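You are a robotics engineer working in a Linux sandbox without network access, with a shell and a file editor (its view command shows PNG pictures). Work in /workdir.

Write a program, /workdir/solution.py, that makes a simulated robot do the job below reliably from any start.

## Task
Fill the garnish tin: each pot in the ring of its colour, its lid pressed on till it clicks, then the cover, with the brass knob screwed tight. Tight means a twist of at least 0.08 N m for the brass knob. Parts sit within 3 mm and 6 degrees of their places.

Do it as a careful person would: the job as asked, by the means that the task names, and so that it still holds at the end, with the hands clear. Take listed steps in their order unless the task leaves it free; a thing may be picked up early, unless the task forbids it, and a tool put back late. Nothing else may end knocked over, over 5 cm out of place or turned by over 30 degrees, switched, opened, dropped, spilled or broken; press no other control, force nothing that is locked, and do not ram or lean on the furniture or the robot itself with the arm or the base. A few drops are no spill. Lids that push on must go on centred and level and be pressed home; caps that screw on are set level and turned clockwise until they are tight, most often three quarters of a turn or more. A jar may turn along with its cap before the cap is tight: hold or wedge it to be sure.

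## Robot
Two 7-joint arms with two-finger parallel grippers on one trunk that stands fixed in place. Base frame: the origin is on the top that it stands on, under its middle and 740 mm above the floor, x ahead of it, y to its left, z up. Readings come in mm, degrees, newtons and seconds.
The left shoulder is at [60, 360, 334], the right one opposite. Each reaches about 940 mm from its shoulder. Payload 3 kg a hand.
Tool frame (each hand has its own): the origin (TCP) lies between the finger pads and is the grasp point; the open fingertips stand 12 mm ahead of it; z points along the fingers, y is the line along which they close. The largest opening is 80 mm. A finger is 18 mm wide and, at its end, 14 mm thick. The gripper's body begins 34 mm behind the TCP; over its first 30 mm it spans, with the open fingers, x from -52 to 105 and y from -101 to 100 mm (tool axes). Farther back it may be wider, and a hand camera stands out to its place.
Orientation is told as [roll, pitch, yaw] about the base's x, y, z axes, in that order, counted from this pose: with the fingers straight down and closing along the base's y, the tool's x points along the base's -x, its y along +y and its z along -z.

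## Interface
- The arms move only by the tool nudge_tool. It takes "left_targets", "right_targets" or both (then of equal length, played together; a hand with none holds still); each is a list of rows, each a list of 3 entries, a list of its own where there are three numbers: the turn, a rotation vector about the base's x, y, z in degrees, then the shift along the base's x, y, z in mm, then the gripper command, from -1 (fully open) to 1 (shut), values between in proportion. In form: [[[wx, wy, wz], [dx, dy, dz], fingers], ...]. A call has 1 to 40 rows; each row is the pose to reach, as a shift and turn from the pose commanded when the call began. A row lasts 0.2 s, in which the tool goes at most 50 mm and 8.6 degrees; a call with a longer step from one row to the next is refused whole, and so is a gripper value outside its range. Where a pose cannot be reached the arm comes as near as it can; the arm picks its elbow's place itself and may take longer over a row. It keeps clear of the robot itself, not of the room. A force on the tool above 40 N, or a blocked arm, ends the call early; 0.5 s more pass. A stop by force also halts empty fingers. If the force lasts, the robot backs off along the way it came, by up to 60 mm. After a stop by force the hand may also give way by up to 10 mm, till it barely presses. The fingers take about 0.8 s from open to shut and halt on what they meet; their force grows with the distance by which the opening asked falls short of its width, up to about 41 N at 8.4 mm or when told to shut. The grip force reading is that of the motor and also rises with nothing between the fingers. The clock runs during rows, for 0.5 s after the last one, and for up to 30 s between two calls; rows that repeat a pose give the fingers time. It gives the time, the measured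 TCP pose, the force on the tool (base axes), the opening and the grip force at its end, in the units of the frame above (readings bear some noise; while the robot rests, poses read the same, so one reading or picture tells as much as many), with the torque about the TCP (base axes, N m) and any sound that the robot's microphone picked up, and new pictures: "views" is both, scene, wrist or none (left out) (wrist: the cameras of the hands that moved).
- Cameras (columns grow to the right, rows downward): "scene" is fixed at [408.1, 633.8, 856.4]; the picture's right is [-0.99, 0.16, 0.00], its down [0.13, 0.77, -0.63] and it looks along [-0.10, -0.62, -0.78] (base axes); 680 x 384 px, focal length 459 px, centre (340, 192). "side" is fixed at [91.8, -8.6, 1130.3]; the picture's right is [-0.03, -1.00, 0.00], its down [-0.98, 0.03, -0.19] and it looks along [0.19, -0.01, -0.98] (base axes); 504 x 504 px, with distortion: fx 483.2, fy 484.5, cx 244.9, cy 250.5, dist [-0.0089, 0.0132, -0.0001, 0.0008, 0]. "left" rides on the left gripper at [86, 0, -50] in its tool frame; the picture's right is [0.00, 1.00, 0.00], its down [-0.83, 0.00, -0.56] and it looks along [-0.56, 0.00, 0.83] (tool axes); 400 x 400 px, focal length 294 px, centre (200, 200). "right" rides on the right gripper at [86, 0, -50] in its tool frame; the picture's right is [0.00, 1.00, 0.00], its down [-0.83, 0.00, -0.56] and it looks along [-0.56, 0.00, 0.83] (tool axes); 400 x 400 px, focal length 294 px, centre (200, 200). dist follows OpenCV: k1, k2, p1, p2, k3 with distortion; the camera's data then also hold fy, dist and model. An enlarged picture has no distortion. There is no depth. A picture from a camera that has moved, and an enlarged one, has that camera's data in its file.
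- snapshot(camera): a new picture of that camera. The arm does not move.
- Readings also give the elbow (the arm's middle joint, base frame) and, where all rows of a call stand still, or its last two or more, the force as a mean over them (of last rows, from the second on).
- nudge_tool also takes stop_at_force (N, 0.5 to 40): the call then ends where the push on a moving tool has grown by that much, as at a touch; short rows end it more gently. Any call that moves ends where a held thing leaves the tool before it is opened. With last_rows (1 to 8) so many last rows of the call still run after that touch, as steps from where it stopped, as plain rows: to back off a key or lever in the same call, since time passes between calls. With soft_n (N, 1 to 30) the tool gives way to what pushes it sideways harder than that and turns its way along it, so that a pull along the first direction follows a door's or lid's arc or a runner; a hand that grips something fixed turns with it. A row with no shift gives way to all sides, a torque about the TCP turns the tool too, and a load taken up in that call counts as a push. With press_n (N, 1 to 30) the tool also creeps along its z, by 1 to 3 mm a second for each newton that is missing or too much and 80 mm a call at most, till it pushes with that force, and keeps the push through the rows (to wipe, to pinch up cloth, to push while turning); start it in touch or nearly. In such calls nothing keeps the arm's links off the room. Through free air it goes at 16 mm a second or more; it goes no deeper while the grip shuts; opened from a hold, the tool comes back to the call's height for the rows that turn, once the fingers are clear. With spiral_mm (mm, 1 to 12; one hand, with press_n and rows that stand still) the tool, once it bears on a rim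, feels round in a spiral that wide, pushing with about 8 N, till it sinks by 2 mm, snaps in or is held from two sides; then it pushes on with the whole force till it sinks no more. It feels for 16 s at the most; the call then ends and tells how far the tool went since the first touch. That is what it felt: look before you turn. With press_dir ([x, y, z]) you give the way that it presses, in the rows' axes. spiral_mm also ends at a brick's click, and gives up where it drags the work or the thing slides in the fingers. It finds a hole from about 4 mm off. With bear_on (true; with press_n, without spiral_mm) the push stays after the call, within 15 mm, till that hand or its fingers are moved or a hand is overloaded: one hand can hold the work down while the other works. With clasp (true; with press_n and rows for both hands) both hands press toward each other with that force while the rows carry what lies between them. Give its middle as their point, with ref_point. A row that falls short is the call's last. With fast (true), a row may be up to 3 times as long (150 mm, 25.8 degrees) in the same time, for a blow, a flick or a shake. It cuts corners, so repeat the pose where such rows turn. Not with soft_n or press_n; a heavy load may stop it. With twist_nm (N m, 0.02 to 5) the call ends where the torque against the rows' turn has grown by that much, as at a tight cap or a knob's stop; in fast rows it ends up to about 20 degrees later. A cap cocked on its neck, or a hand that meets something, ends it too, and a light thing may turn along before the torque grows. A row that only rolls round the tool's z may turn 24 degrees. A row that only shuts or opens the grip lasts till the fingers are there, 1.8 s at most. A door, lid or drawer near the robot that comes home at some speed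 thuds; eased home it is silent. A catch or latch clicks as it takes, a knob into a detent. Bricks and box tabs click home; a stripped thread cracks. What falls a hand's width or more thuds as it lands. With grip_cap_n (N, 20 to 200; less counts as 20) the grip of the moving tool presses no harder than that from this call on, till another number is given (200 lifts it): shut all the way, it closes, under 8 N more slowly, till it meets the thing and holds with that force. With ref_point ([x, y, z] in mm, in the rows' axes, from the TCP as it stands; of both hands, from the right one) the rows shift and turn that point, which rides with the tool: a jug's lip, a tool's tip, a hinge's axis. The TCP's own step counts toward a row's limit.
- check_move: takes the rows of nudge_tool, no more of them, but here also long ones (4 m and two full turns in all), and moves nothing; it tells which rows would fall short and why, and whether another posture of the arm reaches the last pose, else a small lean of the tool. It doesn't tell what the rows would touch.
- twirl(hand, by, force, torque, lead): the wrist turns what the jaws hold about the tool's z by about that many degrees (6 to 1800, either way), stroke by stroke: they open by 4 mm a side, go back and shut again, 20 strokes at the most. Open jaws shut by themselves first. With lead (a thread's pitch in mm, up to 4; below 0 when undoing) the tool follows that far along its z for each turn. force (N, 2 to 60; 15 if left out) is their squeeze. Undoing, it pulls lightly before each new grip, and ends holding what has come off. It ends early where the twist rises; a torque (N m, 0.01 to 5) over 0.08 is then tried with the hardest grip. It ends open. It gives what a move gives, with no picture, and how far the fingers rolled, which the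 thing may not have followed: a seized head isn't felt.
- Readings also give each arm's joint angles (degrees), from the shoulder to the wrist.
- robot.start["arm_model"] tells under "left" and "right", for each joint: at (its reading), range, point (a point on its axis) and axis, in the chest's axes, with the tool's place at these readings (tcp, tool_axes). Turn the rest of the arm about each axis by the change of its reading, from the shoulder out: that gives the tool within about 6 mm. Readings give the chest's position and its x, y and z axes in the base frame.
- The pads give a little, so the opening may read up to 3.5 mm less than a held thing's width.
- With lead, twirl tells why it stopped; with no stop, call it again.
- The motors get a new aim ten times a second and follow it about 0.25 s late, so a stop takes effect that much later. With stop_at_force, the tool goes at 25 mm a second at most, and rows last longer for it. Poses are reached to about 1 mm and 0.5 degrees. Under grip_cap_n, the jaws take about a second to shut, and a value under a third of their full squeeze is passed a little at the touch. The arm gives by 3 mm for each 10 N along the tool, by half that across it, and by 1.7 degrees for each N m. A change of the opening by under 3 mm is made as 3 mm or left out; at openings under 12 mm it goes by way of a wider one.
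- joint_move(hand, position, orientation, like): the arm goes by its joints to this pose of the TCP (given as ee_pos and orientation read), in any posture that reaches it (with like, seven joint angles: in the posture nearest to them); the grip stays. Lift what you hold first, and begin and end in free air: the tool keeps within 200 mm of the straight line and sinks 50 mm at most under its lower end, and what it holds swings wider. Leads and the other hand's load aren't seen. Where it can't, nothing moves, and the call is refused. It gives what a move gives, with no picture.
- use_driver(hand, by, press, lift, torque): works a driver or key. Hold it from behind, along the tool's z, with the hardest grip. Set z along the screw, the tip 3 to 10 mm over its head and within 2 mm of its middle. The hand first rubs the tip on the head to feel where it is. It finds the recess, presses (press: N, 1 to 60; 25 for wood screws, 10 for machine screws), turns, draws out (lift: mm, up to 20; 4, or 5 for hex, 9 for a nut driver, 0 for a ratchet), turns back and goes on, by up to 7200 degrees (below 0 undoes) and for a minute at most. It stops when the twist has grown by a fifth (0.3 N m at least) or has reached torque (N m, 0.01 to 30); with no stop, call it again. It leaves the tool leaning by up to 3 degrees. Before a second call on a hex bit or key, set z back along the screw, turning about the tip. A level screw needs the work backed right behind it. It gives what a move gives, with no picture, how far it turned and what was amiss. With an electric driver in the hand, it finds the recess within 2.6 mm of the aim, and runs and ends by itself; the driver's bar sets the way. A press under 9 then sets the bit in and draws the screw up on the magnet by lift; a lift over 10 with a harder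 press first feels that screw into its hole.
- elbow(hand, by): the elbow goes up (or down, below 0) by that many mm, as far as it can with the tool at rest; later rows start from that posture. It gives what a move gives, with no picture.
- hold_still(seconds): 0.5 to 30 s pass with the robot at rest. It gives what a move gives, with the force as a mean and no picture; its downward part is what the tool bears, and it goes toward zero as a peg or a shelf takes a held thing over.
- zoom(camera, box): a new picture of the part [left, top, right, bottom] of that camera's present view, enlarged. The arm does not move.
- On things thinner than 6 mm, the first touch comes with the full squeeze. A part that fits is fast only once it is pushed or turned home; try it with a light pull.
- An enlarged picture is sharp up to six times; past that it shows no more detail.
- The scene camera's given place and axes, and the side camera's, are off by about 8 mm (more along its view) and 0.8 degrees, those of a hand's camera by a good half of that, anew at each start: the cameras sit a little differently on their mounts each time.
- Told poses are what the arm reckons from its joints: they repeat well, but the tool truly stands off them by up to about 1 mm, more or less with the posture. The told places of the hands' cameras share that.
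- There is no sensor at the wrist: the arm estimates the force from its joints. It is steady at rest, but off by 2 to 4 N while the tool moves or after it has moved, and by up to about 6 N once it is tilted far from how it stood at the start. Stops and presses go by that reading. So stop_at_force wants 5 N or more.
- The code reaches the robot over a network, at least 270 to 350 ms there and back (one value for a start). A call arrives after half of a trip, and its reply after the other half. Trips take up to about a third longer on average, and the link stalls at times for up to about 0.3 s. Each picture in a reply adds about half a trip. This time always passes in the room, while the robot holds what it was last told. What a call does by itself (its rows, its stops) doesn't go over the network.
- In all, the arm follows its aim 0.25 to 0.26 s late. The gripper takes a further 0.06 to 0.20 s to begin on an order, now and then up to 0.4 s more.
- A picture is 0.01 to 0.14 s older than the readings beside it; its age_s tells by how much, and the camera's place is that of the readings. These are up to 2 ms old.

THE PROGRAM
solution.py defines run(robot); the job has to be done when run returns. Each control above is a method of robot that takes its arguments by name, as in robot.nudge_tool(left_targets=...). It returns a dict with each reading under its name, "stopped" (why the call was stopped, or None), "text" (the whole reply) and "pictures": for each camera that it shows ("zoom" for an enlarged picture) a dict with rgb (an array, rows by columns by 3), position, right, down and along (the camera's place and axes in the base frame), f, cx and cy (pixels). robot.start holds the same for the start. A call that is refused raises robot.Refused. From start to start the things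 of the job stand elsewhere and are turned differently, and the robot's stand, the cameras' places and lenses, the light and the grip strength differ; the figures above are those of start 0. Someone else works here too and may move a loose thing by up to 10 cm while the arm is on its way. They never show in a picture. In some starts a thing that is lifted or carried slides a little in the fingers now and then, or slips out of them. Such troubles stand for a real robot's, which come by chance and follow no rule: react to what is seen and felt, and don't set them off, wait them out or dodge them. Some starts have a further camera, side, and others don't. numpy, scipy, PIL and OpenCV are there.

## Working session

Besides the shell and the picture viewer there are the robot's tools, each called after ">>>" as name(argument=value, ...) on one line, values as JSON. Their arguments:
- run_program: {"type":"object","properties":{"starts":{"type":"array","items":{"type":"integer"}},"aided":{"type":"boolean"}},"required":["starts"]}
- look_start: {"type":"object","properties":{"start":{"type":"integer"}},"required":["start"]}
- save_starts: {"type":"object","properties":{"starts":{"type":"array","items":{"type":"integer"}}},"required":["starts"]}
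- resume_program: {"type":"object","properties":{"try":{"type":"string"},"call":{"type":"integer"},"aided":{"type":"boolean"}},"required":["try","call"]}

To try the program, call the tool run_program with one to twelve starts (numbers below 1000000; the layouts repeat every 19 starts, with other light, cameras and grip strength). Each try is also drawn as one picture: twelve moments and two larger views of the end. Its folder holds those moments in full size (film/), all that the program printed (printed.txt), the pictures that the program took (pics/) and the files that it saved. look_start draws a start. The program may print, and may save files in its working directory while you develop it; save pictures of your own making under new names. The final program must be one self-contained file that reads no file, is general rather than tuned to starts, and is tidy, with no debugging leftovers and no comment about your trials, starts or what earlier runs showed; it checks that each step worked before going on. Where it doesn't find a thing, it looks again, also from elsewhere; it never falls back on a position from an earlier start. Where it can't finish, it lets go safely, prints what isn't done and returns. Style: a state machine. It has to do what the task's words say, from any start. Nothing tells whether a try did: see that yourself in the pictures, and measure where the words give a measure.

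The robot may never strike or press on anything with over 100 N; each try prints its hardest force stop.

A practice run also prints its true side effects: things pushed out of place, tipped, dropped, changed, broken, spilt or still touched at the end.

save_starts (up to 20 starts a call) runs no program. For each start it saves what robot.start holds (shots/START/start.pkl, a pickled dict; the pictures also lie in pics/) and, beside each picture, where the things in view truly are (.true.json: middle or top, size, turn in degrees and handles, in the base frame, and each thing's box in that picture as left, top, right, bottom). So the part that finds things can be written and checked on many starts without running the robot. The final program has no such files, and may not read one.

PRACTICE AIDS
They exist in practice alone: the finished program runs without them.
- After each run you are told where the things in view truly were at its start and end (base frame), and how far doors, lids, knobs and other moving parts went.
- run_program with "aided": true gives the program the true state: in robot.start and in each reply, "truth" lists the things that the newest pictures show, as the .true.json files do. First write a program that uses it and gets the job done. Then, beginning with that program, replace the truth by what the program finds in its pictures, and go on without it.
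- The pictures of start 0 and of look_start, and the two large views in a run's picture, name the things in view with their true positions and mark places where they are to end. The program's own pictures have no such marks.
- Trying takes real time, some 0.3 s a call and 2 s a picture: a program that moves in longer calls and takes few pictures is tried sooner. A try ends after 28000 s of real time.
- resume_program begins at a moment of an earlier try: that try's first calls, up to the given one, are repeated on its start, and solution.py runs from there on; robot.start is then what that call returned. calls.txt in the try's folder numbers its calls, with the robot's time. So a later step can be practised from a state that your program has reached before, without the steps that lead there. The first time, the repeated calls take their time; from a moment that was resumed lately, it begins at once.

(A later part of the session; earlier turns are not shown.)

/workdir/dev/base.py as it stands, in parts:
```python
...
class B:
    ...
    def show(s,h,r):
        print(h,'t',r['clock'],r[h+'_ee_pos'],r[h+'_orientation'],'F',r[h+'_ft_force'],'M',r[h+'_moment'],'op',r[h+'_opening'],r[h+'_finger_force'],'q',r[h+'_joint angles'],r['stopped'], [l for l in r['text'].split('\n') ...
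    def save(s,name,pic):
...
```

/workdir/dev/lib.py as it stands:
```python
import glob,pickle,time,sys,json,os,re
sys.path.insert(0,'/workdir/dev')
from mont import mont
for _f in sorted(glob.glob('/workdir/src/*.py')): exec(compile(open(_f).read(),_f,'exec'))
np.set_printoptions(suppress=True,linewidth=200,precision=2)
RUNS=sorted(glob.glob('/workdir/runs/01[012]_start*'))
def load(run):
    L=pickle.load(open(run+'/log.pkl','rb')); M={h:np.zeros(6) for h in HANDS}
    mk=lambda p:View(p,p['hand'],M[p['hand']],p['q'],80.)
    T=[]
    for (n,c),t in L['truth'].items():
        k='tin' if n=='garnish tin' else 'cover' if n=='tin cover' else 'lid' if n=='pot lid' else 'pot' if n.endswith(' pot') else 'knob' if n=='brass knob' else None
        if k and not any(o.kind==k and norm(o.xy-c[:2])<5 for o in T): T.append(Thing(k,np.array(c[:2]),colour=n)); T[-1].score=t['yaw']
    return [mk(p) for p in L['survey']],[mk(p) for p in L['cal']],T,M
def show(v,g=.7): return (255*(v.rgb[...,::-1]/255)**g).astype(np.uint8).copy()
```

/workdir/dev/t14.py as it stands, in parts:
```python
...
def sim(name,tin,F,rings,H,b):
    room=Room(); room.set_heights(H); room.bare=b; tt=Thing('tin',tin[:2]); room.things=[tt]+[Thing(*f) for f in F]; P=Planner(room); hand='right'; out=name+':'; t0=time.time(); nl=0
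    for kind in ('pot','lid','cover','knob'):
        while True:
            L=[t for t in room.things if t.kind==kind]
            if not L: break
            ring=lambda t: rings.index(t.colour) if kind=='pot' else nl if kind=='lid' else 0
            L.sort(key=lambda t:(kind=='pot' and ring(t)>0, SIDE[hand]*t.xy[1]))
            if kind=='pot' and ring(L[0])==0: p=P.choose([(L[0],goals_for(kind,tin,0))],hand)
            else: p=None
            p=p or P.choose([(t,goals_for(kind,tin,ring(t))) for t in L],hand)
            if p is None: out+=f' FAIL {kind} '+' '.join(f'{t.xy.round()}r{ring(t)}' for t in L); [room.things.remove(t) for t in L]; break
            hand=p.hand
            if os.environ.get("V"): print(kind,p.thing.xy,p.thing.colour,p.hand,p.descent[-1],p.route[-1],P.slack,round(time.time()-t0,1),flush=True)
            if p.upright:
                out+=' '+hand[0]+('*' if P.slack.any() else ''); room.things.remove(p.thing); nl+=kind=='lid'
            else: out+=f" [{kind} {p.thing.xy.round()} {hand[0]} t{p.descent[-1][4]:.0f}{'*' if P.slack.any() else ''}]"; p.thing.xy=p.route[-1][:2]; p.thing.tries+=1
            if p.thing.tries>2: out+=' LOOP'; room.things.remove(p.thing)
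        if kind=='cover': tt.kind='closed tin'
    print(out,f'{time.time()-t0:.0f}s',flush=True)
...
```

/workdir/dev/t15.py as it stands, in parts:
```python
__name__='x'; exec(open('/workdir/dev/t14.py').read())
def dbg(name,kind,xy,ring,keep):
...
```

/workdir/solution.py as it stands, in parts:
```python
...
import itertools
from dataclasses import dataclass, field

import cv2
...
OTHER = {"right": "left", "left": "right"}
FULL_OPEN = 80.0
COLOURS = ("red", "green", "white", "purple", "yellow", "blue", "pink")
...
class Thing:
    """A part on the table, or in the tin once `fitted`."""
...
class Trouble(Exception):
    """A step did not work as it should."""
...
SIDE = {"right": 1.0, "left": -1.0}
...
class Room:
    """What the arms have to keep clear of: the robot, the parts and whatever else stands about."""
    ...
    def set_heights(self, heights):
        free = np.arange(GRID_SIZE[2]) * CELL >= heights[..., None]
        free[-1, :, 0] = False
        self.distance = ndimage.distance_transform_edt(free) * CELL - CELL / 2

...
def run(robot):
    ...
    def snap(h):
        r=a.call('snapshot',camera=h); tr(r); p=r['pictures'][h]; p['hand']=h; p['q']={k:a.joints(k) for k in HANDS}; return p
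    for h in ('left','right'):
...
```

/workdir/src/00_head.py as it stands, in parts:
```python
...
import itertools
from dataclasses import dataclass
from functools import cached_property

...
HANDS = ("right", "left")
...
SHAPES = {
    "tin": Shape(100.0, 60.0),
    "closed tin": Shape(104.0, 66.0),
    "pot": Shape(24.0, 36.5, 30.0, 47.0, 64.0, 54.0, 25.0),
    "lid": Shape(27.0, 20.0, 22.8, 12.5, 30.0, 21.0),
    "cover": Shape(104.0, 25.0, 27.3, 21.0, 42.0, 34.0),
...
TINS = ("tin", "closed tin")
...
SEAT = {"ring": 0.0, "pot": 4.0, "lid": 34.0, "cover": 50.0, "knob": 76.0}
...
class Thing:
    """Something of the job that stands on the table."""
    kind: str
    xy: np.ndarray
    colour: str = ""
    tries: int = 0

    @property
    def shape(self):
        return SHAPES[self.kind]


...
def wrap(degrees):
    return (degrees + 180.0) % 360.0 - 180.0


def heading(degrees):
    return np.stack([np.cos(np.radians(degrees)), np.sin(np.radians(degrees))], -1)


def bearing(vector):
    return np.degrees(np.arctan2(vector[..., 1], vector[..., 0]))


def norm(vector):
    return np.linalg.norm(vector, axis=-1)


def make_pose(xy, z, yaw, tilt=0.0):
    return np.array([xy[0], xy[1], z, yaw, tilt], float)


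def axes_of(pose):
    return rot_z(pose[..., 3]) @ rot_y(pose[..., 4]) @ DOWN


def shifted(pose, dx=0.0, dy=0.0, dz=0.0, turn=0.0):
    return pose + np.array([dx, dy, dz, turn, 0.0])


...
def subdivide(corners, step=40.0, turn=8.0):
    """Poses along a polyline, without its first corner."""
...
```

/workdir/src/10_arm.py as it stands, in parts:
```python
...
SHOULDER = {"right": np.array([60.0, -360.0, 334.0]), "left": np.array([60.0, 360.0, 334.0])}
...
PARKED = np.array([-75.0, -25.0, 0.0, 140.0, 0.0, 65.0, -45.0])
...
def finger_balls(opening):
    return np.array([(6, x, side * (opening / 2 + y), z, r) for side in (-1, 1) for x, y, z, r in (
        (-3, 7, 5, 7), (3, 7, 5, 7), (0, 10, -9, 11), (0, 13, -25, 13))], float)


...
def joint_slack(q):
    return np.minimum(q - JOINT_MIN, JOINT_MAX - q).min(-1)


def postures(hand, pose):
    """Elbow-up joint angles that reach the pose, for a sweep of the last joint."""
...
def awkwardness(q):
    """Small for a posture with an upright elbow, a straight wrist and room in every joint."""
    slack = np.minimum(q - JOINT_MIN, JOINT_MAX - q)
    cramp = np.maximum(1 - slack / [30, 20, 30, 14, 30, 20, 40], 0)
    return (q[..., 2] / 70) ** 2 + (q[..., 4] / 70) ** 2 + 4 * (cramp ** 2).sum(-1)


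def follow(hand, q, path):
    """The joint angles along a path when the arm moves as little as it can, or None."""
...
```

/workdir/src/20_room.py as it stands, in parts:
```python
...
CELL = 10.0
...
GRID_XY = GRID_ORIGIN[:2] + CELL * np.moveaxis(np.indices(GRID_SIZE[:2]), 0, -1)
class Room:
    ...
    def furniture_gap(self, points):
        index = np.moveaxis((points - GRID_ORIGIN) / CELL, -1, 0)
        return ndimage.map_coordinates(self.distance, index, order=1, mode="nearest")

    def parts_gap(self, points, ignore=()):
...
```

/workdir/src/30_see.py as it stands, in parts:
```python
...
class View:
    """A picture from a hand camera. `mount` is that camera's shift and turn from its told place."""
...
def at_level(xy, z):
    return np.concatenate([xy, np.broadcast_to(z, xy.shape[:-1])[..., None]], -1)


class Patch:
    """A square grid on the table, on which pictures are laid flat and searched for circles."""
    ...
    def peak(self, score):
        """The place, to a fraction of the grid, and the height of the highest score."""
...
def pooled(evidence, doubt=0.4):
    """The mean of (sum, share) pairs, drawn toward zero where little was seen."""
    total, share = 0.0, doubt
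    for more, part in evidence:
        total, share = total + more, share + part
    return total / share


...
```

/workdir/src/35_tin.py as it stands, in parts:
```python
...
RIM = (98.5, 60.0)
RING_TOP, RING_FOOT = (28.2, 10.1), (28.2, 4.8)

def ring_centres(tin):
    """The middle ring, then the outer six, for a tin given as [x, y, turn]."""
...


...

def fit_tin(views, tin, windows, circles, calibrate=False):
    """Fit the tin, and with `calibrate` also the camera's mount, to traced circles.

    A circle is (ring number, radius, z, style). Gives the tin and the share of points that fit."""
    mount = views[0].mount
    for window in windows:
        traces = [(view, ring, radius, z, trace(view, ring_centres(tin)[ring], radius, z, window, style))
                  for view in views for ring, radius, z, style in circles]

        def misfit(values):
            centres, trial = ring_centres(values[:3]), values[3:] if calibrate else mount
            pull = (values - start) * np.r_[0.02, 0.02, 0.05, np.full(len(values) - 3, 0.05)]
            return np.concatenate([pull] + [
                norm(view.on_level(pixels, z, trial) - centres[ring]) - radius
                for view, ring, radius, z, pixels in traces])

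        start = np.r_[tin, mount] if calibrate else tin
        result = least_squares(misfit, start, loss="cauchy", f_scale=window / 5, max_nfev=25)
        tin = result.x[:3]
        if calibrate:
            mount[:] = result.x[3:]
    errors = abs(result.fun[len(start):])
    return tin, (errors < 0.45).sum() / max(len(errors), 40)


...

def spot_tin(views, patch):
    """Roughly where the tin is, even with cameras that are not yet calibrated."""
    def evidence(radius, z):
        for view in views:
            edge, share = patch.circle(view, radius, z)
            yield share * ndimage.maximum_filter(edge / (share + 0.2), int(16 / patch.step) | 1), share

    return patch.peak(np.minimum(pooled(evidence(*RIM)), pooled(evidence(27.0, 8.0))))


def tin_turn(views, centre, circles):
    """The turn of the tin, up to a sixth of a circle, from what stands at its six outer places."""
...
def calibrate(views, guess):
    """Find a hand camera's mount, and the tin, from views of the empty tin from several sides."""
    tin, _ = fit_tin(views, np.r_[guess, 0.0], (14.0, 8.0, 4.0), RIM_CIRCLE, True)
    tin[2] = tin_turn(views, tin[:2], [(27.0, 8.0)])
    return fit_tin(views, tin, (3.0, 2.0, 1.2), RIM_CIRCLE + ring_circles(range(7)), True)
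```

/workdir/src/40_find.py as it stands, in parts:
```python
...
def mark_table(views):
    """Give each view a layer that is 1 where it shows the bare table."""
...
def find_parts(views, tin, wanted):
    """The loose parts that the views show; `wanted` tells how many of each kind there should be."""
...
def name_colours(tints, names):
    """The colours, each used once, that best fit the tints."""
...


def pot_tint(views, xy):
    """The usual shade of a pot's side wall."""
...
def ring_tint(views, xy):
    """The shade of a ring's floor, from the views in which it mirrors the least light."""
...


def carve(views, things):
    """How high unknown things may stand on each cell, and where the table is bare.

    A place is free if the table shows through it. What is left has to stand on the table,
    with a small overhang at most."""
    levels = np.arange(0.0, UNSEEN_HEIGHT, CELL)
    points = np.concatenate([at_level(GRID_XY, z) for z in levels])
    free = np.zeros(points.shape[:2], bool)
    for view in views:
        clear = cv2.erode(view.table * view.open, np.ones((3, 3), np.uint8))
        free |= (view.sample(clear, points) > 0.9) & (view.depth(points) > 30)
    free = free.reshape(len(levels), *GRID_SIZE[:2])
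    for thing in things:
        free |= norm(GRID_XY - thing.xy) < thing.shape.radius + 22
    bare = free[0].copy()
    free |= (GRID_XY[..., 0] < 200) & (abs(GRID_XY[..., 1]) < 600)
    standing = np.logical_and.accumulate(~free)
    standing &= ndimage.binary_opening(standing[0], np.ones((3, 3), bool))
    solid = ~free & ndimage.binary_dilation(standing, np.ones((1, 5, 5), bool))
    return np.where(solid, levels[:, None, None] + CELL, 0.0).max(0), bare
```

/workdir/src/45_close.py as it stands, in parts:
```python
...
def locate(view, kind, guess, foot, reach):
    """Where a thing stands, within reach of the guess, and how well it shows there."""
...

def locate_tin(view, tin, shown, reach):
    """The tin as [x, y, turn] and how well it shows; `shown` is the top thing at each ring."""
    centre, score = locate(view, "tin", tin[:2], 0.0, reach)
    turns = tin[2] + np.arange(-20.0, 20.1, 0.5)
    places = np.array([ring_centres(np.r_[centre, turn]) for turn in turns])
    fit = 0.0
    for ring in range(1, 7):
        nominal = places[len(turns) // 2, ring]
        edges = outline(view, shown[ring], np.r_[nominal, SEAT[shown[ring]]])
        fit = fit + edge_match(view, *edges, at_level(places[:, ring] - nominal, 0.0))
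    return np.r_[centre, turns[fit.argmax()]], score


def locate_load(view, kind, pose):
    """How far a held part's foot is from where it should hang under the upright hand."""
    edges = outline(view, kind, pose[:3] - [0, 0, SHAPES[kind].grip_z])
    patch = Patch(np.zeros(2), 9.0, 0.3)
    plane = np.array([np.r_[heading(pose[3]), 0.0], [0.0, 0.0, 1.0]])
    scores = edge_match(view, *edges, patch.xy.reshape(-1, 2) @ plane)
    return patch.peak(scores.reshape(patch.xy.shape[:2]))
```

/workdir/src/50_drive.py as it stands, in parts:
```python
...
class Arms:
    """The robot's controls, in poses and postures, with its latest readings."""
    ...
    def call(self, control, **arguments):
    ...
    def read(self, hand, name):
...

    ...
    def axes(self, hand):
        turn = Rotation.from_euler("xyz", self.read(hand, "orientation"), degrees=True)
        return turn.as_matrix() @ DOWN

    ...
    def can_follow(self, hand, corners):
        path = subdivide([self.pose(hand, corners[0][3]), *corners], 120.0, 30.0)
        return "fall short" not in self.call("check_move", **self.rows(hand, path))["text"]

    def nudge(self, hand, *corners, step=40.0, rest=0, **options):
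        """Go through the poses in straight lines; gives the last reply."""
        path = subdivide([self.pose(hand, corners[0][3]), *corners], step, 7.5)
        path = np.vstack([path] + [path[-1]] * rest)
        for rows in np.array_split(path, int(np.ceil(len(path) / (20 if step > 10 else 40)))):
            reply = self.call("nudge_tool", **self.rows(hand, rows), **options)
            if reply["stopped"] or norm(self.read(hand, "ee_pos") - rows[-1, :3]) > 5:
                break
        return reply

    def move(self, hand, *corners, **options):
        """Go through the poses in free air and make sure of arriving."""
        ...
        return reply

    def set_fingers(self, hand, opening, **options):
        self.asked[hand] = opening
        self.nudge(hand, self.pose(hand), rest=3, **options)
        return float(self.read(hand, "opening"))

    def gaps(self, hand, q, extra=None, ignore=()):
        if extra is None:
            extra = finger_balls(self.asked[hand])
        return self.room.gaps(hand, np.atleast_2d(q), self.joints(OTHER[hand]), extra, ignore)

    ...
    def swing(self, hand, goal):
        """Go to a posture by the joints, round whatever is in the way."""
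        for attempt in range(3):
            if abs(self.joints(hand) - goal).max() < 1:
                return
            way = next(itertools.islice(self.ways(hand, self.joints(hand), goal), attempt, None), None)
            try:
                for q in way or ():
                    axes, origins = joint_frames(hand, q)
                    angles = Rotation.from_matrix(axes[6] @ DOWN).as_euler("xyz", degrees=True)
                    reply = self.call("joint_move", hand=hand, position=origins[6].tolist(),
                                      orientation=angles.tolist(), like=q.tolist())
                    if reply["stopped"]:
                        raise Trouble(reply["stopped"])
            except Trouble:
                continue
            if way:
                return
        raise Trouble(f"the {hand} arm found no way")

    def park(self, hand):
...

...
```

```bash
cd /workdir && cat > src/55_plan.py <<'E'

# ---------------------------------------------------------------------------- planning

HOVER_Z = 110.0
LOOK_Z = {"pot": 110.0, "lid": 110.0, "cover": 150.0, "knob": 135.0}
TILTS = ((0,), (12, -12), (24, -24), (34, -34), (44,))
# Gaps to the robot, the parts and the furniture: near a part, on the way, and what may be given up.
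NEAR_GAPS = np.array([0.0, 4.0, 4.0])
WAY_GAPS = np.array([0.0, 10.0, 12.0])
SLACK = np.array([12.0, 2.0, 20.0])


@dataclass
class Plan:
    """How a thing is fetched: the posture at the hover, the way down to it, and the way on.

    The route ends with the pose in which the thing is let go: in the tin, or else `aside`."""
    thing: Thing
    hand: str
    posture: np.ndarray
    descent: list
    route: list
    aside: bool


def grip_pose(kind, xy, yaw, tilt):
    """The pose that grips a part on the table; leaning fingers stay as high as upright ones."""
    cos, sin = heading(abs(tilt))
    return make_pose(xy, SHAPES[kind].grip_z + 9 * sin - 12 * (1 - cos), yaw, tilt)


def load_balls(kind, tilt):
    """Balls that cover the shut fingers and the lower edge of the part that they hold."""
    shape, grip = SHAPES[kind], grip_pose(kind, np.zeros(2), 0.0, tilt)
    angles = np.linspace(0, 360, int(shape.radius / 4) + 3, endpoint=False)
    edge = (at_level((shape.radius - 7) * heading(angles), 7.0) - grip[:3]) @ axes_of(grip)
    return np.vstack([finger_balls(shape.grip_width), [(6, *ball, 8) for ball in edge]])


def goals_for(kind, tin, ring):
    """The poses in which a part sits in its place at a ring with room for the fingers."""
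    turns = range(0, 360, 30)
    if kind == "pot":
        turns = (0, 180) if ring else range(0, 360, 60)
    elif kind == "lid" and ring:
        turns = (0, 30, 150, 180, 210, 330)
    z = SEAT[kind] + SHAPES[kind].grip_z
    return [make_pose(ring_centres(tin)[ring], z, tin[2] + 60 * (ring - 1) + turn) for turn in turns]


class Planner:
    """Finds grips and ways for one arm while the other is parked."""

    def __init__(self, room):
        self.room = room
        self.slack = 0 * SLACK

    def posture(self, thing, hand, pose):
        """The best posture for a pose with the fingers open for a thing, and what it costs."""
        q = postures(hand, pose)
        q = q[np.argsort(awkwardness(q))[:24]]
        if not len(q):
            return None, np.inf
        gaps = self.room.gaps(hand, q, PARKED, finger_balls(thing.shape.opening), [thing])
        cost = awkwardness(q) + np.maximum(1 - gaps / 25, 0) ** 2 @ [1, 2, 2]
        cost[(gaps < NEAR_GAPS - self.slack).any(1)] = np.inf
        return q[cost.argmin()], cost.min()

    def passable(self, hand, q, corners, extra, ignore, margins):
        """The posture at the end of a path that the arm can follow without touching, or None."""
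        path = subdivide(corners, 25.0, 10.0)
        trace = follow(hand, q, path)
        if trace is None:
            return None
        gaps = self.room.gaps(hand, np.vstack([q, trace]), PARKED, extra, ignore)
        at_first = gaps[0] - 1.5 + 0.1 * norm(path[:, :2] - corners[0][:2])[:, None]
        return trace[-1] if (gaps[1:] >= np.minimum(margins - self.slack, at_first)).all() else None

    def grips(self, thing, tilts, favourite):
        """The hands and poses that can grip a thing, the best first."""
        found = []
        for hand, tilt, yaw in itertools.product(HANDS, tilts, range(0, 360, 15)):
            if any((hand, tilt) == failed[:2] and abs(wrap(yaw - failed[2])) < 50 for failed in thing.failed):
                continue
            pose = grip_pose(thing.kind, thing.xy, yaw, tilt)
            cost = (self.posture(thing, hand, pose)[1] + 0.3 * (hand != favourite)
                    + (norm(thing.xy - SHOULDER[hand][:2]) / 720) ** 6)
            if cost < np.inf:
                found.append((cost, hand, pose))
        return [entry[1:] for entry in sorted(found, key=lambda entry: entry[0])]

    def descent(self, thing, hand, grip):
        """A way down to a grip that is clear both empty and loaded, and the posture at its top."""
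        above = shifted(grip, dz=thing.shape.height + 24 - thing.shape.grip_z)
        outward = bearing(thing.xy - SHOULDER[hand][:2])
        hovers = []
        for offset, turn in ((0, 0), (30, 0), (60, 0), (30, 180), (40, 90), (40, -90)):
            hover = make_pose(thing.xy + offset * heading(outward + turn), HOVER_Z, *grip[3:])
            q, cost = self.posture(thing, hand, hover)
            hovers.append((cost + offset / 60, hover, q))
            if hovers[0][0] < 0.6:
                break
        for cost, hover, q in sorted(hovers, key=lambda entry: entry[0])[:3]:
            if cost == np.inf:
                break
            corners = [hover, above, grip]
            low = self.passable(hand, q, corners, finger_balls(thing.shape.opening), [thing], NEAR_GAPS)
            load = load_balls(thing.kind, grip[4])
            if low is not None and self.passable(hand, low, corners[::-1], load, [thing], NEAR_GAPS) is not None:
                return corners, q
        return None, None

    def route(self, thing, hand, q, start, goals):
        """A way from the start to over one of the goals, straight or round the arm's foot, and down."""
        base, load = SHOULDER[hand][:2], load_balls(thing.kind, start[4])
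        first, last = bearing(start[:2] - base), bearing(goals[0][:2] - base)
        tins = [tin for tin in self.room.things if tin.kind in TINS and norm(tin.xy - goals[0][:2]) < 80]
        turned = [shifted(goal, turn=start[3] + wrap(goal[3] - start[3]) + extra - goal[3])
                  for goal in goals for extra in (-360, 0, 360)]
        turned.sort(key=lambda goal: abs(goal[3] - start[3] - last + first))
        height = LOOK_Z[thing.kind] if tins else HOVER_Z
        for radius, lateness, goal in itertools.product((0, 360, 450), (1, 3), turned[:5]):
            xy = np.linspace(start[:2], goal[:2], 5)
            if radius:
                arc = base + radius * heading(np.linspace(first, last, 2 + int(abs(last - first) / 25)))
                xy = np.vstack([start[:2], arc[:-1], goal[:2]])
            share = np.cumsum(norm(np.diff(xy, axis=0)) + 1e-6)
            corners = [make_pose(place, start[2] + (height - start[2]) * min(1, 2 * part),
                                 start[3] + (goal[3] - start[3]) * part ** lateness, start[4])
                       for place, part in zip(xy[1:], share / share[-1])]
            end = self.passable(hand, q, [start, *corners], load, [thing], WAY_GAPS)
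            if end is not None:
                end = self.passable(hand, end, [corners[-1], goal], load, [thing, *tins], NEAR_GAPS)
            if end is not None and joint_slack(end) > 6:
                return [*corners, goal]
        return None

    def free_spots(self, thing, hand, near):
        """Bare places where a thing can be put down and gripped afresh, the handiest first."""
        radius = thing.shape.radius
        points = at_level(GRID_XY, 15.0)
        clear = np.minimum(self.room.parts_gap(points, [thing]), self.room.furniture_gap(points) - 40) - radius
        reach = {arm: norm(GRID_XY - SHOULDER[arm][:2]) for arm in HANDS}
        good = ((ndimage.distance_transform_edt(self.room.bare) * CELL > radius + 15) & (clear > 22)
                & (np.minimum(*reach.values()) > 270) & (reach[hand] > 350) & (reach[hand] < 680)
                & (norm(GRID_XY) > radius + 190))
        cost = norm(GRID_XY - near) - 4 * np.minimum(clear, 80)
        spots = []
        for xy in GRID_XY[good][np.argsort(cost[good])]:
            if len(spots) < 5 and all(norm(xy - spot) > 80 for spot in spots):
                spots.append(xy)
        return spots

    def route_aside(self, thing, hand, q, start, spots):
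        for xy in spots:
            goals = [grip_pose(thing.kind, xy, yaw, start[4]) for yaw in range(0, 360, 45)]
            route = self.route(thing, hand, q, start, goals)
            if route:
                return route
        return None

    def handy_spots(self, thing, hand, goals):
        """The free spots from which an upright hand can take the thing on to the goals."""
        origin, failed, spots = thing.xy, thing.failed, []
        thing.failed = []
        for thing.xy in self.free_spots(thing, hand, origin):
            if len(spots) < 3 and self.fetch(thing, goals, (0,), hand):
                spots.append(thing.xy)
        thing.xy, thing.failed = origin, failed
        return spots

    def fetch(self, thing, goals, tilts, favourite):
        """A plan to take a thing to one of the goals; with leaning fingers, to a free spot instead."""
        spots, tries = {}, dict.fromkeys(HANDS, 0)
        for hand, grip in self.grips(thing, tilts, favourite):
            tries[hand] += 1
            corners, q = self.descent(thing, hand, grip) if tries[hand] <= 8 else (None, None)
            if corners is None:
                continue
            aside = grip[4] != 0
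            if aside and hand not in spots:
                spots[hand] = self.handy_spots(thing, hand, goals)
            route = (self.route_aside(thing, hand, q, corners[0], spots[hand]) if aside
                     else self.route(thing, hand, q, corners[0], goals))
            if route:
                return Plan(thing, hand, q, corners, route, aside)
        return None

    def choose(self, wishes, favourite):
        """A plan for the first of the wishes, each a thing and its goals, that is easiest to meet."""
        for self.slack, tilts in itertools.product((0 * SLACK, SLACK), TILTS):
            for thing, goals in wishes:
                plan = self.fetch(thing, goals, tilts, favourite)
                if plan:
                    return plan
        return None
E
python3 - <<'E'
s=open('/workdir/src/00_head.py').read()
s=s.replace("    tries: int = 0\n","    failed: list = field(default_factory=list)\n").replace("import dataclass\n","import dataclass, field\n")
open('/workdir/src/00_head.py','w').write(s)
s=open('/workdir/dev/t14.py').read()
s=s.replace("if p.upright:","if not p.aside:").replace("p.thing.tries+=1","p.thing.tries=getattr(p.thing,'tries',0)+1").replace("if p.thing.tries>2","if getattr(p.thing,'tries',0)>2")
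open('/workdir/dev/t14.py','w').write(s)
E
export OMP_NUM_THREADS=1 OPENBLAS_NUM_THREADS=1; (timeout 500 python3 dev/t14.py 13 19 20 21 22 23 24 25 26 > /tmp/a.txt 2>&1 & timeout 500 python3 dev/t14.py 27 28 29 30 31 33 34 35 36 37 > /tmp/b.txt 2>&1; wait); cat /tmp/a.txt /tmp/b.txt
```

```text
start13: r l l r r r r l r r [lid [ 237. -308.] l t-12] l [lid [211. 331.] r t-12] r [lid [ 71. -78.] l t-12] l [lid [ 69. 210.] r t-12] r l r 8s
start19: [pot [ 201. -332.] r t44] r r l r r l [pot [  71. -230.] l t-24] l r r l r r [lid [ 246. -427.] l t-12] l [lid [223. 326.] r t-12] r r r 45s
start20: [pot [ 191. -280.] l t-12] l l r l r r l r l l l [lid [247. 328.] r t-12] r [lid [155. 240.] r t-12] r [lid [225. 453.] l t34] l l r 15s
start21: r r r [pot [ 344. -533.] r t-12] r [pot [ 304. -442.] l t-12] l [pot [ 395. -444.] l t34] l FAIL pot [ 110. -477.]r0 r r l l l [lid [ 256. -560.] r t12] r [lid [ 219. -434.] l t-24] l l r 74s
start22: l r r r l r r r l r r l [lid [190. 278.] r t-12] r [lid [188. 425.] l t44] l r r 4s
start23: r r r r r l r l r l r l [lid [ 150. -253.] l t-12] l [lid [ 39. 188.] r t24] r l l 4s
start24: l l r r r l [pot [ 225. -455.] l t24] l r l r l l [lid [ 218. -286.] l t-12] l [lid [ 340. -497.] r t12] r r r 7s
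start25: l l r r r r [pot [ 244. -330.] l t-12] l r l r l l l [lid [221. 320.] r t-12] r [cover [416. 369.] l t12] l r 6s
start26: [pot [ 217. -337.] l t-12] l l l r l r r r l r l r [lid [177. 292.] r t44] r [lid [   0. -215.] l t-24*] l l r 5s
start27: r r l r r l r l r l r l l [lid [254. 398.] r t-12] r r [knob [348. -85.] r t-12] r 5s
start28: [pot [ 208. -338.] l t-12] l r r l l [pot [ 449. -369.] r t-12] r [pot [ 648. -274.] r t-24] r l r l r l r [lid [114.  45.] r t-12] r l r 15s
start29: r r r r l [pot [ 115. -233.] l t-12] l [pot [ 227. -353.] l t-12] l r l r l r l l l [knob [ 216. -436.] l t24] l 6s
start30: [pot [ 646. -288.] r t-12] r r l r r r l r l r l l l [lid [182. 250.] r t-12] r r r 9s
start31: r l r l l l r l l [lid [234. 328.] r t-12] l [lid [189. 245.] r t-12] r [lid [120.  -1.] r t-12] r [lid [ 99. 216.] r t-12] r [lid [192. 473.] l t34] l l [knob [ 659. -139.] r t-24] r 19s
start33: [pot [ 94. -28.] r t-34] r r r l r r r l r l l l [lid [147. 262.] r t-24] r [lid [56. 98.] r t-24] r r r 10s
start34: r l r r l l [pot [ 230. -319.] l t-12] l r l l [lid [217. 273.] r t-12] r [lid [120.  53.] r t-12] r [lid [ 47. 213.] r t34] r [lid [218. 384.] r t34] r l l 10s
start35: r l l l [pot [ 146. -221.] l t-12] l [pot [ 218. -312.] l t-12] l [pot [ 447. -372.] r t-12] r l r l r [lid [ 236. -405.] l t-12] l [lid [215. 297.] r t-12] r [lid [ 72. 224.] r t-24] r l l 9s
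start36: [pot [ 166. -248.] l t-12] l r r r r r [pot [ 182. -394.] l t-34] l r r l l l [lid [220. 281.] r t-12] r [lid [125.   1.] r t-12] r l [knob [ 197. -512.] r t34] r 12s
start37: l l r l l r r l r l l [lid [101. 224.] r t-12] r [lid [ 405. -369.] r t12] l [lid [76. 86.] r t-24] r r r 7s
```

```bash
cd /workdir && python3 - <<'E'
s=open('src/50_drive.py').read()
s=s.replace('''    def gaps(self, hand, q, extra=None''','''    def touch_down(self, hand, pose, lead=7.0):
        """Lower the load until it bears; gives how far above the pose that is."""
        self.move(hand, shifted(pose, dz=lead))
        height = np.inf
        for _ in range(3):
            reply = self.nudge(hand, shifted(pose, dz=-4.0), step=2.0, stop_at_force=6)
            before, height = height, self.pose(hand)[2] - pose[2]
            if not reply["stopped"] or height < 2.0 or before - height < 0.6:
                break
        return height

    def press(self, hand, force, rows=8, **options):
        """Push along the fingers, then take the push off again; gives the reply of the push."""
        reply = self.nudge(hand, self.pose(hand), rest=rows, press_n=force, **options)
        self.ease(hand)
        return reply

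    def ease(self, hand):
        push = self.read(hand, "ft_force")[2]
        if push > 4:
            self.nudge(hand, shifted(self.pose(hand), dz=0.3 * (push - 2)), rest=1)

    def look(self, hand):
        picture = self.call("snapshot", camera=hand)["pictures"][hand]
        joints = {arm: self.joints(arm) for arm in HANDS}
        return View(picture, hand, self.mount[hand], joints, self.read(hand, "opening"))

    def rise(self, hand, z):
        pose = self.pose(hand)
        if pose[2] < z - 3:
            self.nudge(hand, shifted(pose, dz=z - pose[2]), rest=1)

    def gaps(self, hand, q, extra=None''')
open('src/50_drive.py','w').write(s)
s=open('src/35_tin.py').read()
s=s.replace('''def spot_tin(views, patch):
    """Roughly where the tin is, even with cameras that are not yet calibrated."""''','''def spot_tin(views, patch, top):
    """Roughly where the tin is, even by uncalibrated cameras; `top` is what shows at its middle."""''')
s=s.replace('''    return patch.peak(np.minimum(pooled(evidence(*RIM)), pooled(evidence(27.0, 8.0))))''','''    outer = (104.3, 63.5) if top == "cover" else RIM
    return patch.peak(np.minimum(pooled(evidence(*outer)), pooled(evidence(*TOP_CIRCLE[top]))))''')
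s=s.replace('''RING_TOP, RING_FOOT''','''TOP_CIRCLE = {"ring": (27.0, 8.0), "pot": (23.6, 40.5), "lid": (27.0, 42.5), "cover": (88.8, 63.0)}
RING_TOP, RING_FOOT''',1)
s=s.replace("tin_turn(views, tin[:2], [(27.0, 8.0)])",'tin_turn(views, tin[:2], [TOP_CIRCLE["ring"]])')
open('src/35_tin.py','w').write(s)
E
cat > src/60_job.py <<'E'

# ---------------------------------------------------------------------------- the job

# Where the right hand looks over the table from; the left hand's poses mirror these.
SURVEY = np.array([
    (130, -680, 370, 90, 10), (340, -620, 370, 150, 10), (400, -520, 370, 50, 10),
    (430, -230, 370, 20, 10), (380, -330, 370, 180, 14), (260, -110, 370, 200, 10),
    (520, -40, 370, 180, 14), (590, -300, 370, 180, 14), (560, -600, 370, 155, 14)], float)
# Looks at the tin for calibration: yaw, height, and how far the hand stands back from its middle.
TIN_LOOKS = ((170, 150, 20), (90, 230, 60), (60, 150, 20), (-20, 150, 20))
LEAST_MATCH = 0.2
TIGHT_TWIST = 0.2
MOST_TROUBLES, MOST_SURVEYS = 30, 12


class Job:
    """The state machine: each state is a method that does one step and gives the next state."""

    def __init__(self, robot):
        self.room = Room()
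        self.arms = Arms(robot, self.room)
        self.planner = Planner(self.room)
        self.hand = "right"
        self.views = []
        self.tin = None
        self.ring_colours = []
        self.shown = ["ring"] * 7
        self.covered = self.knob_on = self.tight = False
        self.plan = self.ring = self.seat = self.held = None
        self.surveys = self.troubles = 0

    def run(self):
        state = self.survey
        while state:
            try:
                state = state()
            except Trouble as trouble:
                print(f"Trouble: {trouble}.")
                self.troubles += 1
                state = self.recover if self.troubles < MOST_TROUBLES else self.finish

    # What is known

    def wanted(self):
        """How many parts of each kind are still to go in, in the order of the job."""
        return {"pot": self.shown.count("ring"), "lid": 7 - self.shown.count("lid"),
                "cover": int(not self.covered), "knob": int(not self.knob_on)}

    def ring_for(self, thing):
        if thing.kind == "pot":
            return self.ring_colours.index(thing.colour)
        return self.shown.index("pot") if thing.kind == "lid" else 0

    def set_tin(self, tin):
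        self.tin = tin
        others = [thing for thing in self.room.things if thing.kind not in TINS]
        self.room.things = [Thing("closed tin" if self.covered else "tin", tin[:2]), *others]

    def spot_tin(self, views, patch):
        """Find the tin wherever it is on the patch; its turn is taken to have changed little."""
        xy, score = spot_tin(views, patch, "cover" if self.covered else self.shown[0])
        if score < 0.25:
            raise Trouble("the tin is not to be seen")
        turn = 0.0 if self.tin is None else self.tin[2]
        if not self.covered:
            seen = tin_turn(views, xy, [TOP_CIRCLE[top] for top in set(self.shown[1:])])
            turn += (seen - turn + 30) % 60 - 30
        self.set_tin(np.r_[xy, turn])

    def track_tin(self, view):
        """Bring the tin's place up to date from a close look; tells whether it was there."""
        if self.covered:
            xy, score = locate(view, "cover", self.tin[:2], SEAT["cover"], 12.0)
            tin = np.r_[xy, self.tin[2]]
        else:
            tin, score = locate_tin(view, self.tin, self.shown, 12.0)
        if score > LEAST_MATCH:
            self.set_tin(tin)
        return score > LEAST_MATCH

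    def take_over(self, hand):
        """Make that hand the working one, with the other arm out of the way."""
        self.arms.park(OTHER[hand])
        self.hand = hand

    # States: finding things

    def survey(self):
        """Look over the whole table with both hands, from other places each time."""
        self.surveys += 1
        if self.surveys > MOST_SURVEYS:
            return self.finish
        arms, self.views = self.arms, []
        for hand in HANDS:
            arms.rise(hand, 390.0 if self.tin is None else 170.0)
        for hand in (self.hand, OTHER[self.hand]):
            self.take_over(hand)
            arms.set_fingers(hand, FULL_OPEN)
            poses = SURVEY + (self.surveys > 1) * arms.random.uniform(-1, 1, SURVEY.shape) * [50, 50, 0, 25, 0]
            poses = poses * [1, SIDE[hand], 1, SIDE[hand], 1]
            self.views += [arms.look(hand) for pose in poses if arms.reach(hand, pose)]
        mark_table(self.views)
        self.spot_tin(self.views, Patch(TABLE_MIDDLE, TABLE_HALF, 4.0))
        return self.take_stock if self.ring_colours else self.calibrate

    def calibrate(self):
        """Look at the empty tin from all sides, to learn the cameras' mounts and the rings' colours."""
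        arms, close = self.arms, []
        self.room.set_heights(carve(self.views, self.room.things)[0])
        for hand in (self.hand, OTHER[self.hand]):
            self.take_over(hand)
            views = []
            for yaw, z, back in TIN_LOOKS:
                poses = (make_pose(self.tin[:2] - back * heading(way), z + up, way)
                         for up, way in itertools.product((0, 60), SIDE[hand] * (yaw + np.array([0, 30, -30]))))
                if any(arms.reach(hand, pose) for pose in poses):
                    views.append(arms.look(hand))
            arms.mount[hand][:] = 0.0
            tin, share = calibrate(views, self.tin[:2]) if len(views) > 2 else (None, 0.0)
            if share < 0.5:
                arms.mount[hand][:] = 0.0
                raise Trouble(f"the {hand} camera could not be calibrated on the tin")
            self.set_tin(tin)
            close += views
        self.ring_colours = name_colours([ring_tint(close, xy) for xy in ring_centres(self.tin)], list(COLOURS))
        self.views += close
        mark_table(self.views)
        return self.take_stock

    def take_stock(self):
        """Find the loose parts in the survey, and map what else stands about."""
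        tin = self.room.things[0]
        parts = find_parts(self.views, tin, self.wanted())
        pots = [part for part in parts if part.kind == "pot"]
        if pots:
            missing = [colour for colour, top in zip(self.ring_colours, self.shown) if top == "ring"]
            for pot, colour in zip(pots, name_colours([pot_tint(self.views, pot.xy) for pot in pots], missing)):
                pot.colour = colour
        self.room.things = [tin, *parts]
        heights, self.room.bare = carve(self.views, self.room.things)
        self.room.set_heights(heights)
        return self.choose

    # States: moving one part

    def choose(self):
        """Plan the next part: the middle pot, the other pots, the lids, the cover, the knob."""
        kind = next((kind for kind, count in self.wanted().items() if count), None)
        if kind is None:
            return self.finish if self.tight else self.tighten
        things = [thing for thing in self.room.things if thing.kind == kind]
        things.sort(key=lambda thing: norm(thing.xy - [400.0, -300.0 * SIDE[self.hand]]))
        wishes = [(thing, goals_for(kind, self.tin, self.ring_for(thing))) for thing in things]
        middle = [wish for wish in wishes if kind == "pot" and self.ring_for(wish[0]) == 0]
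        self.plan = self.planner.choose(middle, self.hand) or self.planner.choose(wishes, self.hand)
        if self.plan is None:
            print(f"No {kind} is {'within reach' if things else 'to be seen'}; looking again.")
            return self.survey
        self.ring = self.ring_for(self.plan.thing)
        return self.approach

    def approach(self):
        """Hover over the part and see exactly where it is."""
        arms, plan, thing = self.arms, self.plan, self.plan.thing
        self.take_over(plan.hand)
        hover, above, grip = plan.descent
        thing.failed.append((plan.hand, grip[4], grip[3]))
        arms.set_fingers(self.hand, thing.shape.opening)
        arms.swing(self.hand, plan.posture)
        xy, score = locate(arms.look(self.hand), thing.kind, thing.xy, 0.0, 14.0)
        if score < LEAST_MATCH:
            print(f"The {thing.kind} is not where it was; looking again.")
            return self.survey
        change, thing.xy = xy - thing.xy, xy
        if norm(change) > 6:
            thing.failed.pop()
            return self.choose
        plan.descent = [hover, shifted(above, *change), shifted(grip, *change)]
        whole_way = plan.descent[1:] + plan.descent[1::-1] + plan.route
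        return self.grasp if arms.can_follow(self.hand, whole_way) else self.choose

    def grasp(self):
        arms, thing = self.arms, self.plan.thing
        hover, above, grip = self.plan.descent
        arms.move(self.hand, above)
        for _ in range(3):
            if not arms.nudge(self.hand, grip, step=5.0, rest=1, stop_at_force=8)["stopped"]:
                break
        arms.settle(self.hand, grip)
        width = arms.set_fingers(self.hand, 0.0, grip_cap_n=thing.shape.squeeze)
        if abs(width - thing.shape.grip_width) > 3:
            raise Trouble(f"the fingers closed to {width:.0f} mm on the {thing.kind}")
        self.held, thing.failed = thing, []
        self.room.things.remove(thing)
        arms.move(self.hand, above, hover)
        return self.carry

    def carry(self):
        self.arms.move(self.hand, *self.plan.route[:-1])
        self.seat = self.plan.route[-1]
        return self.put_aside if self.plan.aside else self.aim

    def let_go(self):
        self.arms.ease(self.hand)
        self.arms.set_fingers(self.hand, self.held.shape.release)
        self.held = None

    def put_aside(self):
        """Stand the part on a free spot, to grip it afresh."""
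        thing = self.held
        self.arms.touch_down(self.hand, self.seat, 12.0)
        thing.xy = self.arms.pose(self.hand)[:2]
        self.let_go()
        self.room.things.append(thing)
        self.arms.rise(self.hand, HOVER_Z)
        return self.choose

    def aim(self):
        """From over the tin, see exactly where the part has to go and how it sits in the fingers."""
        kind, view, pose = self.held.kind, self.arms.look(self.hand), self.arms.pose(self.hand, self.seat[3])
        if not self.track_tin(view):
            raise Trouble("the tin is not where it was")
        xy = ring_centres(self.tin)[self.ring]
        if kind in ("pot", "lid"):
            top = self.shown[self.ring]
            xy, score = locate(view, top, xy, SEAT[top], 2.5)
            if score < LEAST_MATCH / 2:
                raise Trouble(f"no {top} shows where the {kind} has to go")
        (ahead, up), score = locate_load(view, kind, pose)
        self.seat = min(goals_for(kind, self.tin, self.ring), key=lambda goal: abs(wrap(goal[3] - pose[3])))
        self.seat[:2], self.seat[3] = xy, pose[3] + wrap(self.seat[3] - pose[3])
        self.arms.move(self.hand, make_pose(xy, pose[2], self.seat[3]))
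        return {"pot": self.set_in, "lid": self.press_on, "cover": self.set_in, "knob": self.start_thread}[kind]

    def set_in(self):
        """Lower a pot into its ring, or the cover onto the tin."""
        if self.arms.touch_down(self.hand, self.seat) > 2.5:
            self.arms.press(self.hand, 8, spiral_mm=4)
        if self.arms.pose(self.hand)[2] - self.seat[2] > 2.5:
            raise Trouble(f"the {self.held.kind} does not go down into place")
        return self.check

    def press_on(self):
        """Press a lid onto its pot until it clicks."""
        self.arms.touch_down(self.hand, self.seat)
        for force, options in ((22, {}), (30, {}), (30, {"spiral_mm": 3})):
            if "snap" in self.arms.press(self.hand, force, **options)["text"]:
                return self.check
        raise Trouble("the lid does not click")

    def check(self):
        """Let go, and see that the part sits in its place."""
        kind = self.held.kind
        self.let_go()
        self.arms.rise(self.hand, LOOK_Z[kind])
        view = self.arms.look(self.hand)
        self.track_tin(view)
        place = ring_centres(self.tin)[self.ring]
        xy, score = locate(view, kind, place, SEAT[kind], 8.0)
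        if score < LEAST_MATCH or norm(xy - place) > 3:
            raise Trouble(f"the {kind} does not sit in its place")
        if kind == "cover":
            self.covered = True
            self.set_tin(np.r_[xy, self.tin[2]])
        else:
            self.shown[self.ring] = kind
        return self.choose

    # States: the knob

    def stroke_range(self, pose):
        """The yaws between which the hand can turn about the knob."""
        ends = []
        for way in (1, -1):
            path = np.array([shifted(pose, turn=way * turn) for turn in range(0, 330, 15)])
            q, end = self.arms.joints(self.hand), pose[3]
            for step in path:
                trace = follow(self.hand, q, [step])
                if trace is None or joint_slack(trace[0]) < 14 or (self.arms.gaps(self.hand, trace)[0, ::2] < 5).any():
                    break
                q, end = trace[0], step[3]
            ends.append(end)
        return ends

    def stroke(self, end):
        """Turn the knob clockwise under a light push; gives the twist that it then takes."""
        arms = self.arms
        pose = arms.pose(self.hand, self.seat[3])
        arms.nudge(self.hand, pose, rest=3, press_n=8)
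        slack = arms.read(self.hand, "moment")[2]
        pose = arms.pose(self.hand, self.seat[3])
        reply = arms.nudge(self.hand, make_pose(pose[:2], pose[2], end), rest=1, press_n=8, twist_nm=0.3, turn=12.0)
        twist = arms.read(self.hand, "moment")[2] - slack
        self.seat = arms.pose(self.hand, end if not reply["stopped"] else (end + pose[3]) / 2)
        return twist

    def start_thread(self):
        """Set the knob on the stud and turn it until it has sunk onto the thread."""
        first, last = self.stroke_range(self.arms.pose(self.hand, self.seat[3]))
        self.seat[3] = first
        self.arms.move(self.hand, make_pose(self.seat[:2], LOOK_Z["knob"], first))
        home = self.seat[2]
        self.arms.touch_down(self.hand, shifted(self.seat, dz=8.0))
        self.stroke(last)
        if self.seat[2] - home > 6.5:
            raise Trouble("the knob does not take the thread")
        self.knob_on = True
        self.let_go()
        return self.tighten

    def tighten(self):
        """Turn the knob stroke by stroke until it is down on the hub and takes the twist."""
        arms, shape = self.arms, SHAPES["knob"]
        first, last = self.stroke_range(arms.pose(self.hand, self.seat[3]))
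        for _ in range(20):
            self.seat[3:] = first, 0.0
            arms.move(self.hand, self.seat, turn=20.0)
            if abs(arms.set_fingers(self.hand, 0.0, grip_cap_n=200) - shape.grip_width) > 3:
                raise Trouble("the knob is not between the fingers")
            twist = self.stroke(last)
            arms.ease(self.hand)
            arms.set_fingers(self.hand, shape.release)
            if twist > TIGHT_TWIST and self.seat[2] < SEAT["knob"] + shape.grip_z + 1.5:
                self.tight = True
                return self.finish
        raise Trouble("the knob does not get tight")

    # States: trouble and the end

    def recover(self):
        return self.finish

    def finish(self):
        if self.held:
            self.let_go()
        self.arms.rise(self.hand, 250.0)
        left = [f"{count} {kind}" for kind, count in self.wanted().items() if count]
        left += [] if self.tight else ["tightening the knob"]
        print(f"Not done: {', '.join(left)}." if left else "The tin is filled, covered and screwed tight.")


def run(robot):
    Job(robot).run()
E
python3 - <<'E'
s=open('/workdir/src/50_drive.py').read()
s=s.replace("def nudge(self, hand, *corners, step=40.0, rest=0, **options):","def nudge(self, hand, *corners, step=40.0, turn=7.5, rest=0, **options):").replace("*corners], step, 7.5)","*corners], step, turn)")
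s=s.replace('''    def set_fingers(''','''    def settle(self, hand, pose):
        """Make sure that the hand is at the pose, or all but."""
        if norm(self.pose(hand)[:3] - pose[:3]) > 3:
            raise Trouble(f"something is in the way of the {hand} hand")

    def set_fingers(''')
open('/workdir/src/50_drive.py','w').write(s)
E
cat > dev/tail.py <<'E'


# ---- development logging
import pickle as _pk, time as _tm, traceback as _tb
_LOG=open('log.txt','w'); _VIEWS=[]; _S={'state':'','truth':{}}
np.set_printoptions(suppress=True,linewidth=250,precision=2)
def _log(*a): print(*a,file=_LOG,flush=True)
_call0=Arms.call
def _call(self,control,**k):
    h=k.get('hand') or k.get('camera') or ('left' if 'left_targets' in k else 'right'); _S['n']=_S.get('n',0)+1
    try: r=_call0(self,control,**k)
    except Trouble as t: _log('   ',_S['n'],control,h,'REFUSED',t); raise
    for t in r.get('truth',[]):
        L=_S['truth'].setdefault(t['name'],[]); c=np.array(t['centre'])
        if not any(norm(c-o)<2 for o in L):
            if _S.get('told'): _log('      truth new',t['name'],c,t.get('yaw'))
            L.append(c)
    if control=='check_move': _log('   ',_S['n'],'check',r['text'][:200].replace('\n',' ')); return r
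    if control=='snapshot':
        p=dict(r['pictures'][h]); p['rgb']=cv2.imencode('.png',p['rgb'])[1]; j=_S['job']
        _VIEWS.append(dict(p=p,hand=h,mount=self.mount[h],q={a:self.joints(a) for a in HANDS},opening=float(self.read(h,'opening')),pose=self.pose(h),state=_S['state'],kind=j.plan.thing.kind if j.plan else '',ring=j.ring,shown=list(j.shown),tin=j.tin,xy=j.plan.thing.xy if j.plan else None,truth=[(t['name'],t['centre']) for t in r.get('truth',[])]))
        _log('   ',_S['n'],'view',len(_VIEWS)-1); return r
    o={a:b for a,b in k.items() if a not in('left_targets','right_targets','hand','position','orientation','like')}
    x=[l[:150] for l in r['text'].split('\n') if not l.startswith(('left_','right_','chest','clock','left joints','right joints'))]
    _log('   ',_S['n'],control[:5],h[0],o or '',f"t{r['clock']:.0f}",self.pose(h).round(1),'F',self.read(h,'ft_force').round(0),'Mz',r[h+'_moment'][2],'op',r[h+'_opening'],'q',self.joints(h).round().astype(int),x or '')
    return r
Arms.call=_call
def _wrap(name):
    f=globals()[name]
    def g(*a,**k):
        r=f(*a,**k); _log('     ',name,*[x for x in a[1:] if isinstance(x,(str,float,np.ndarray))],'->',*[np.round(x,2) for x in r]); return r
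    globals()[name]=g
for _n in ('locate','locate_tin','locate_load','spot_tin','calibrate'): _wrap(_n)
def _state(name):
    f=getattr(Job,name)
    def g(self):
        _S['state']=name; _S['job']=self; _log(name.upper(),f'[{_tm.time()-_S["t0"]:.0f}s]')
        try: r=f(self)
        except Trouble as t: _log('TROUBLE',t); raise
        if name=='take_stock': _S['told']=True; _log(self.ring_colours,*[f'{t.colour}{t.kind}{t.xy.round()}' for t in self.room.things]); _pk.dump((self.tin,[(t.kind,t.xy,t.colour) for t in self.room.things[1:]],self.ring_colours,carve(self.views,self.room.things)[0],self.room.bare),open(f'world{self.surveys}.pkl','wb'))
        if name=='choose' and self.plan: p=self.plan; _log('  plan',p.thing.colour,p.thing.kind,p.hand,'grip',p.descent[-1].round(),'hover',p.descent[0][:2].round(),'to',p.route[-1].round(),'aside'*int(p.aside),'ring',self.ring)
        return r
    setattr(Job,name,g)
for _n in 'survey calibrate take_stock choose approach grasp carry put_aside aim set_in press_on check start_thread tighten recover finish'.split()+globals().get('_MORE',[]):
    if hasattr(Job,_n): _state(_n)
_run0=run
def run(robot):
    _S['t0']=_tm.time()
    try: _run0(robot)
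    except Exception: _log(_tb.format_exc()); raise
    finally: _pk.dump(_VIEWS,open('views.pkl','wb')); _log('END',round(_tm.time()-_S['t0']))
E
cat > dev/build.sh <<'E'
#!/bin/bash
cd /workdir
if [ "$1" = final ]; then awk 'FNR==1 && NR>1 {print ""} {print}' src/*.py > solution.py; else cat src/*.py dev/tail.py $2 > solution.py; fi
python3 -c "import ast;ast.parse(open('solution.py').read())" && wc -l solution.py
E
chmod +x dev/build.sh; dev/build.sh
```

```text
1515 solution.py
```

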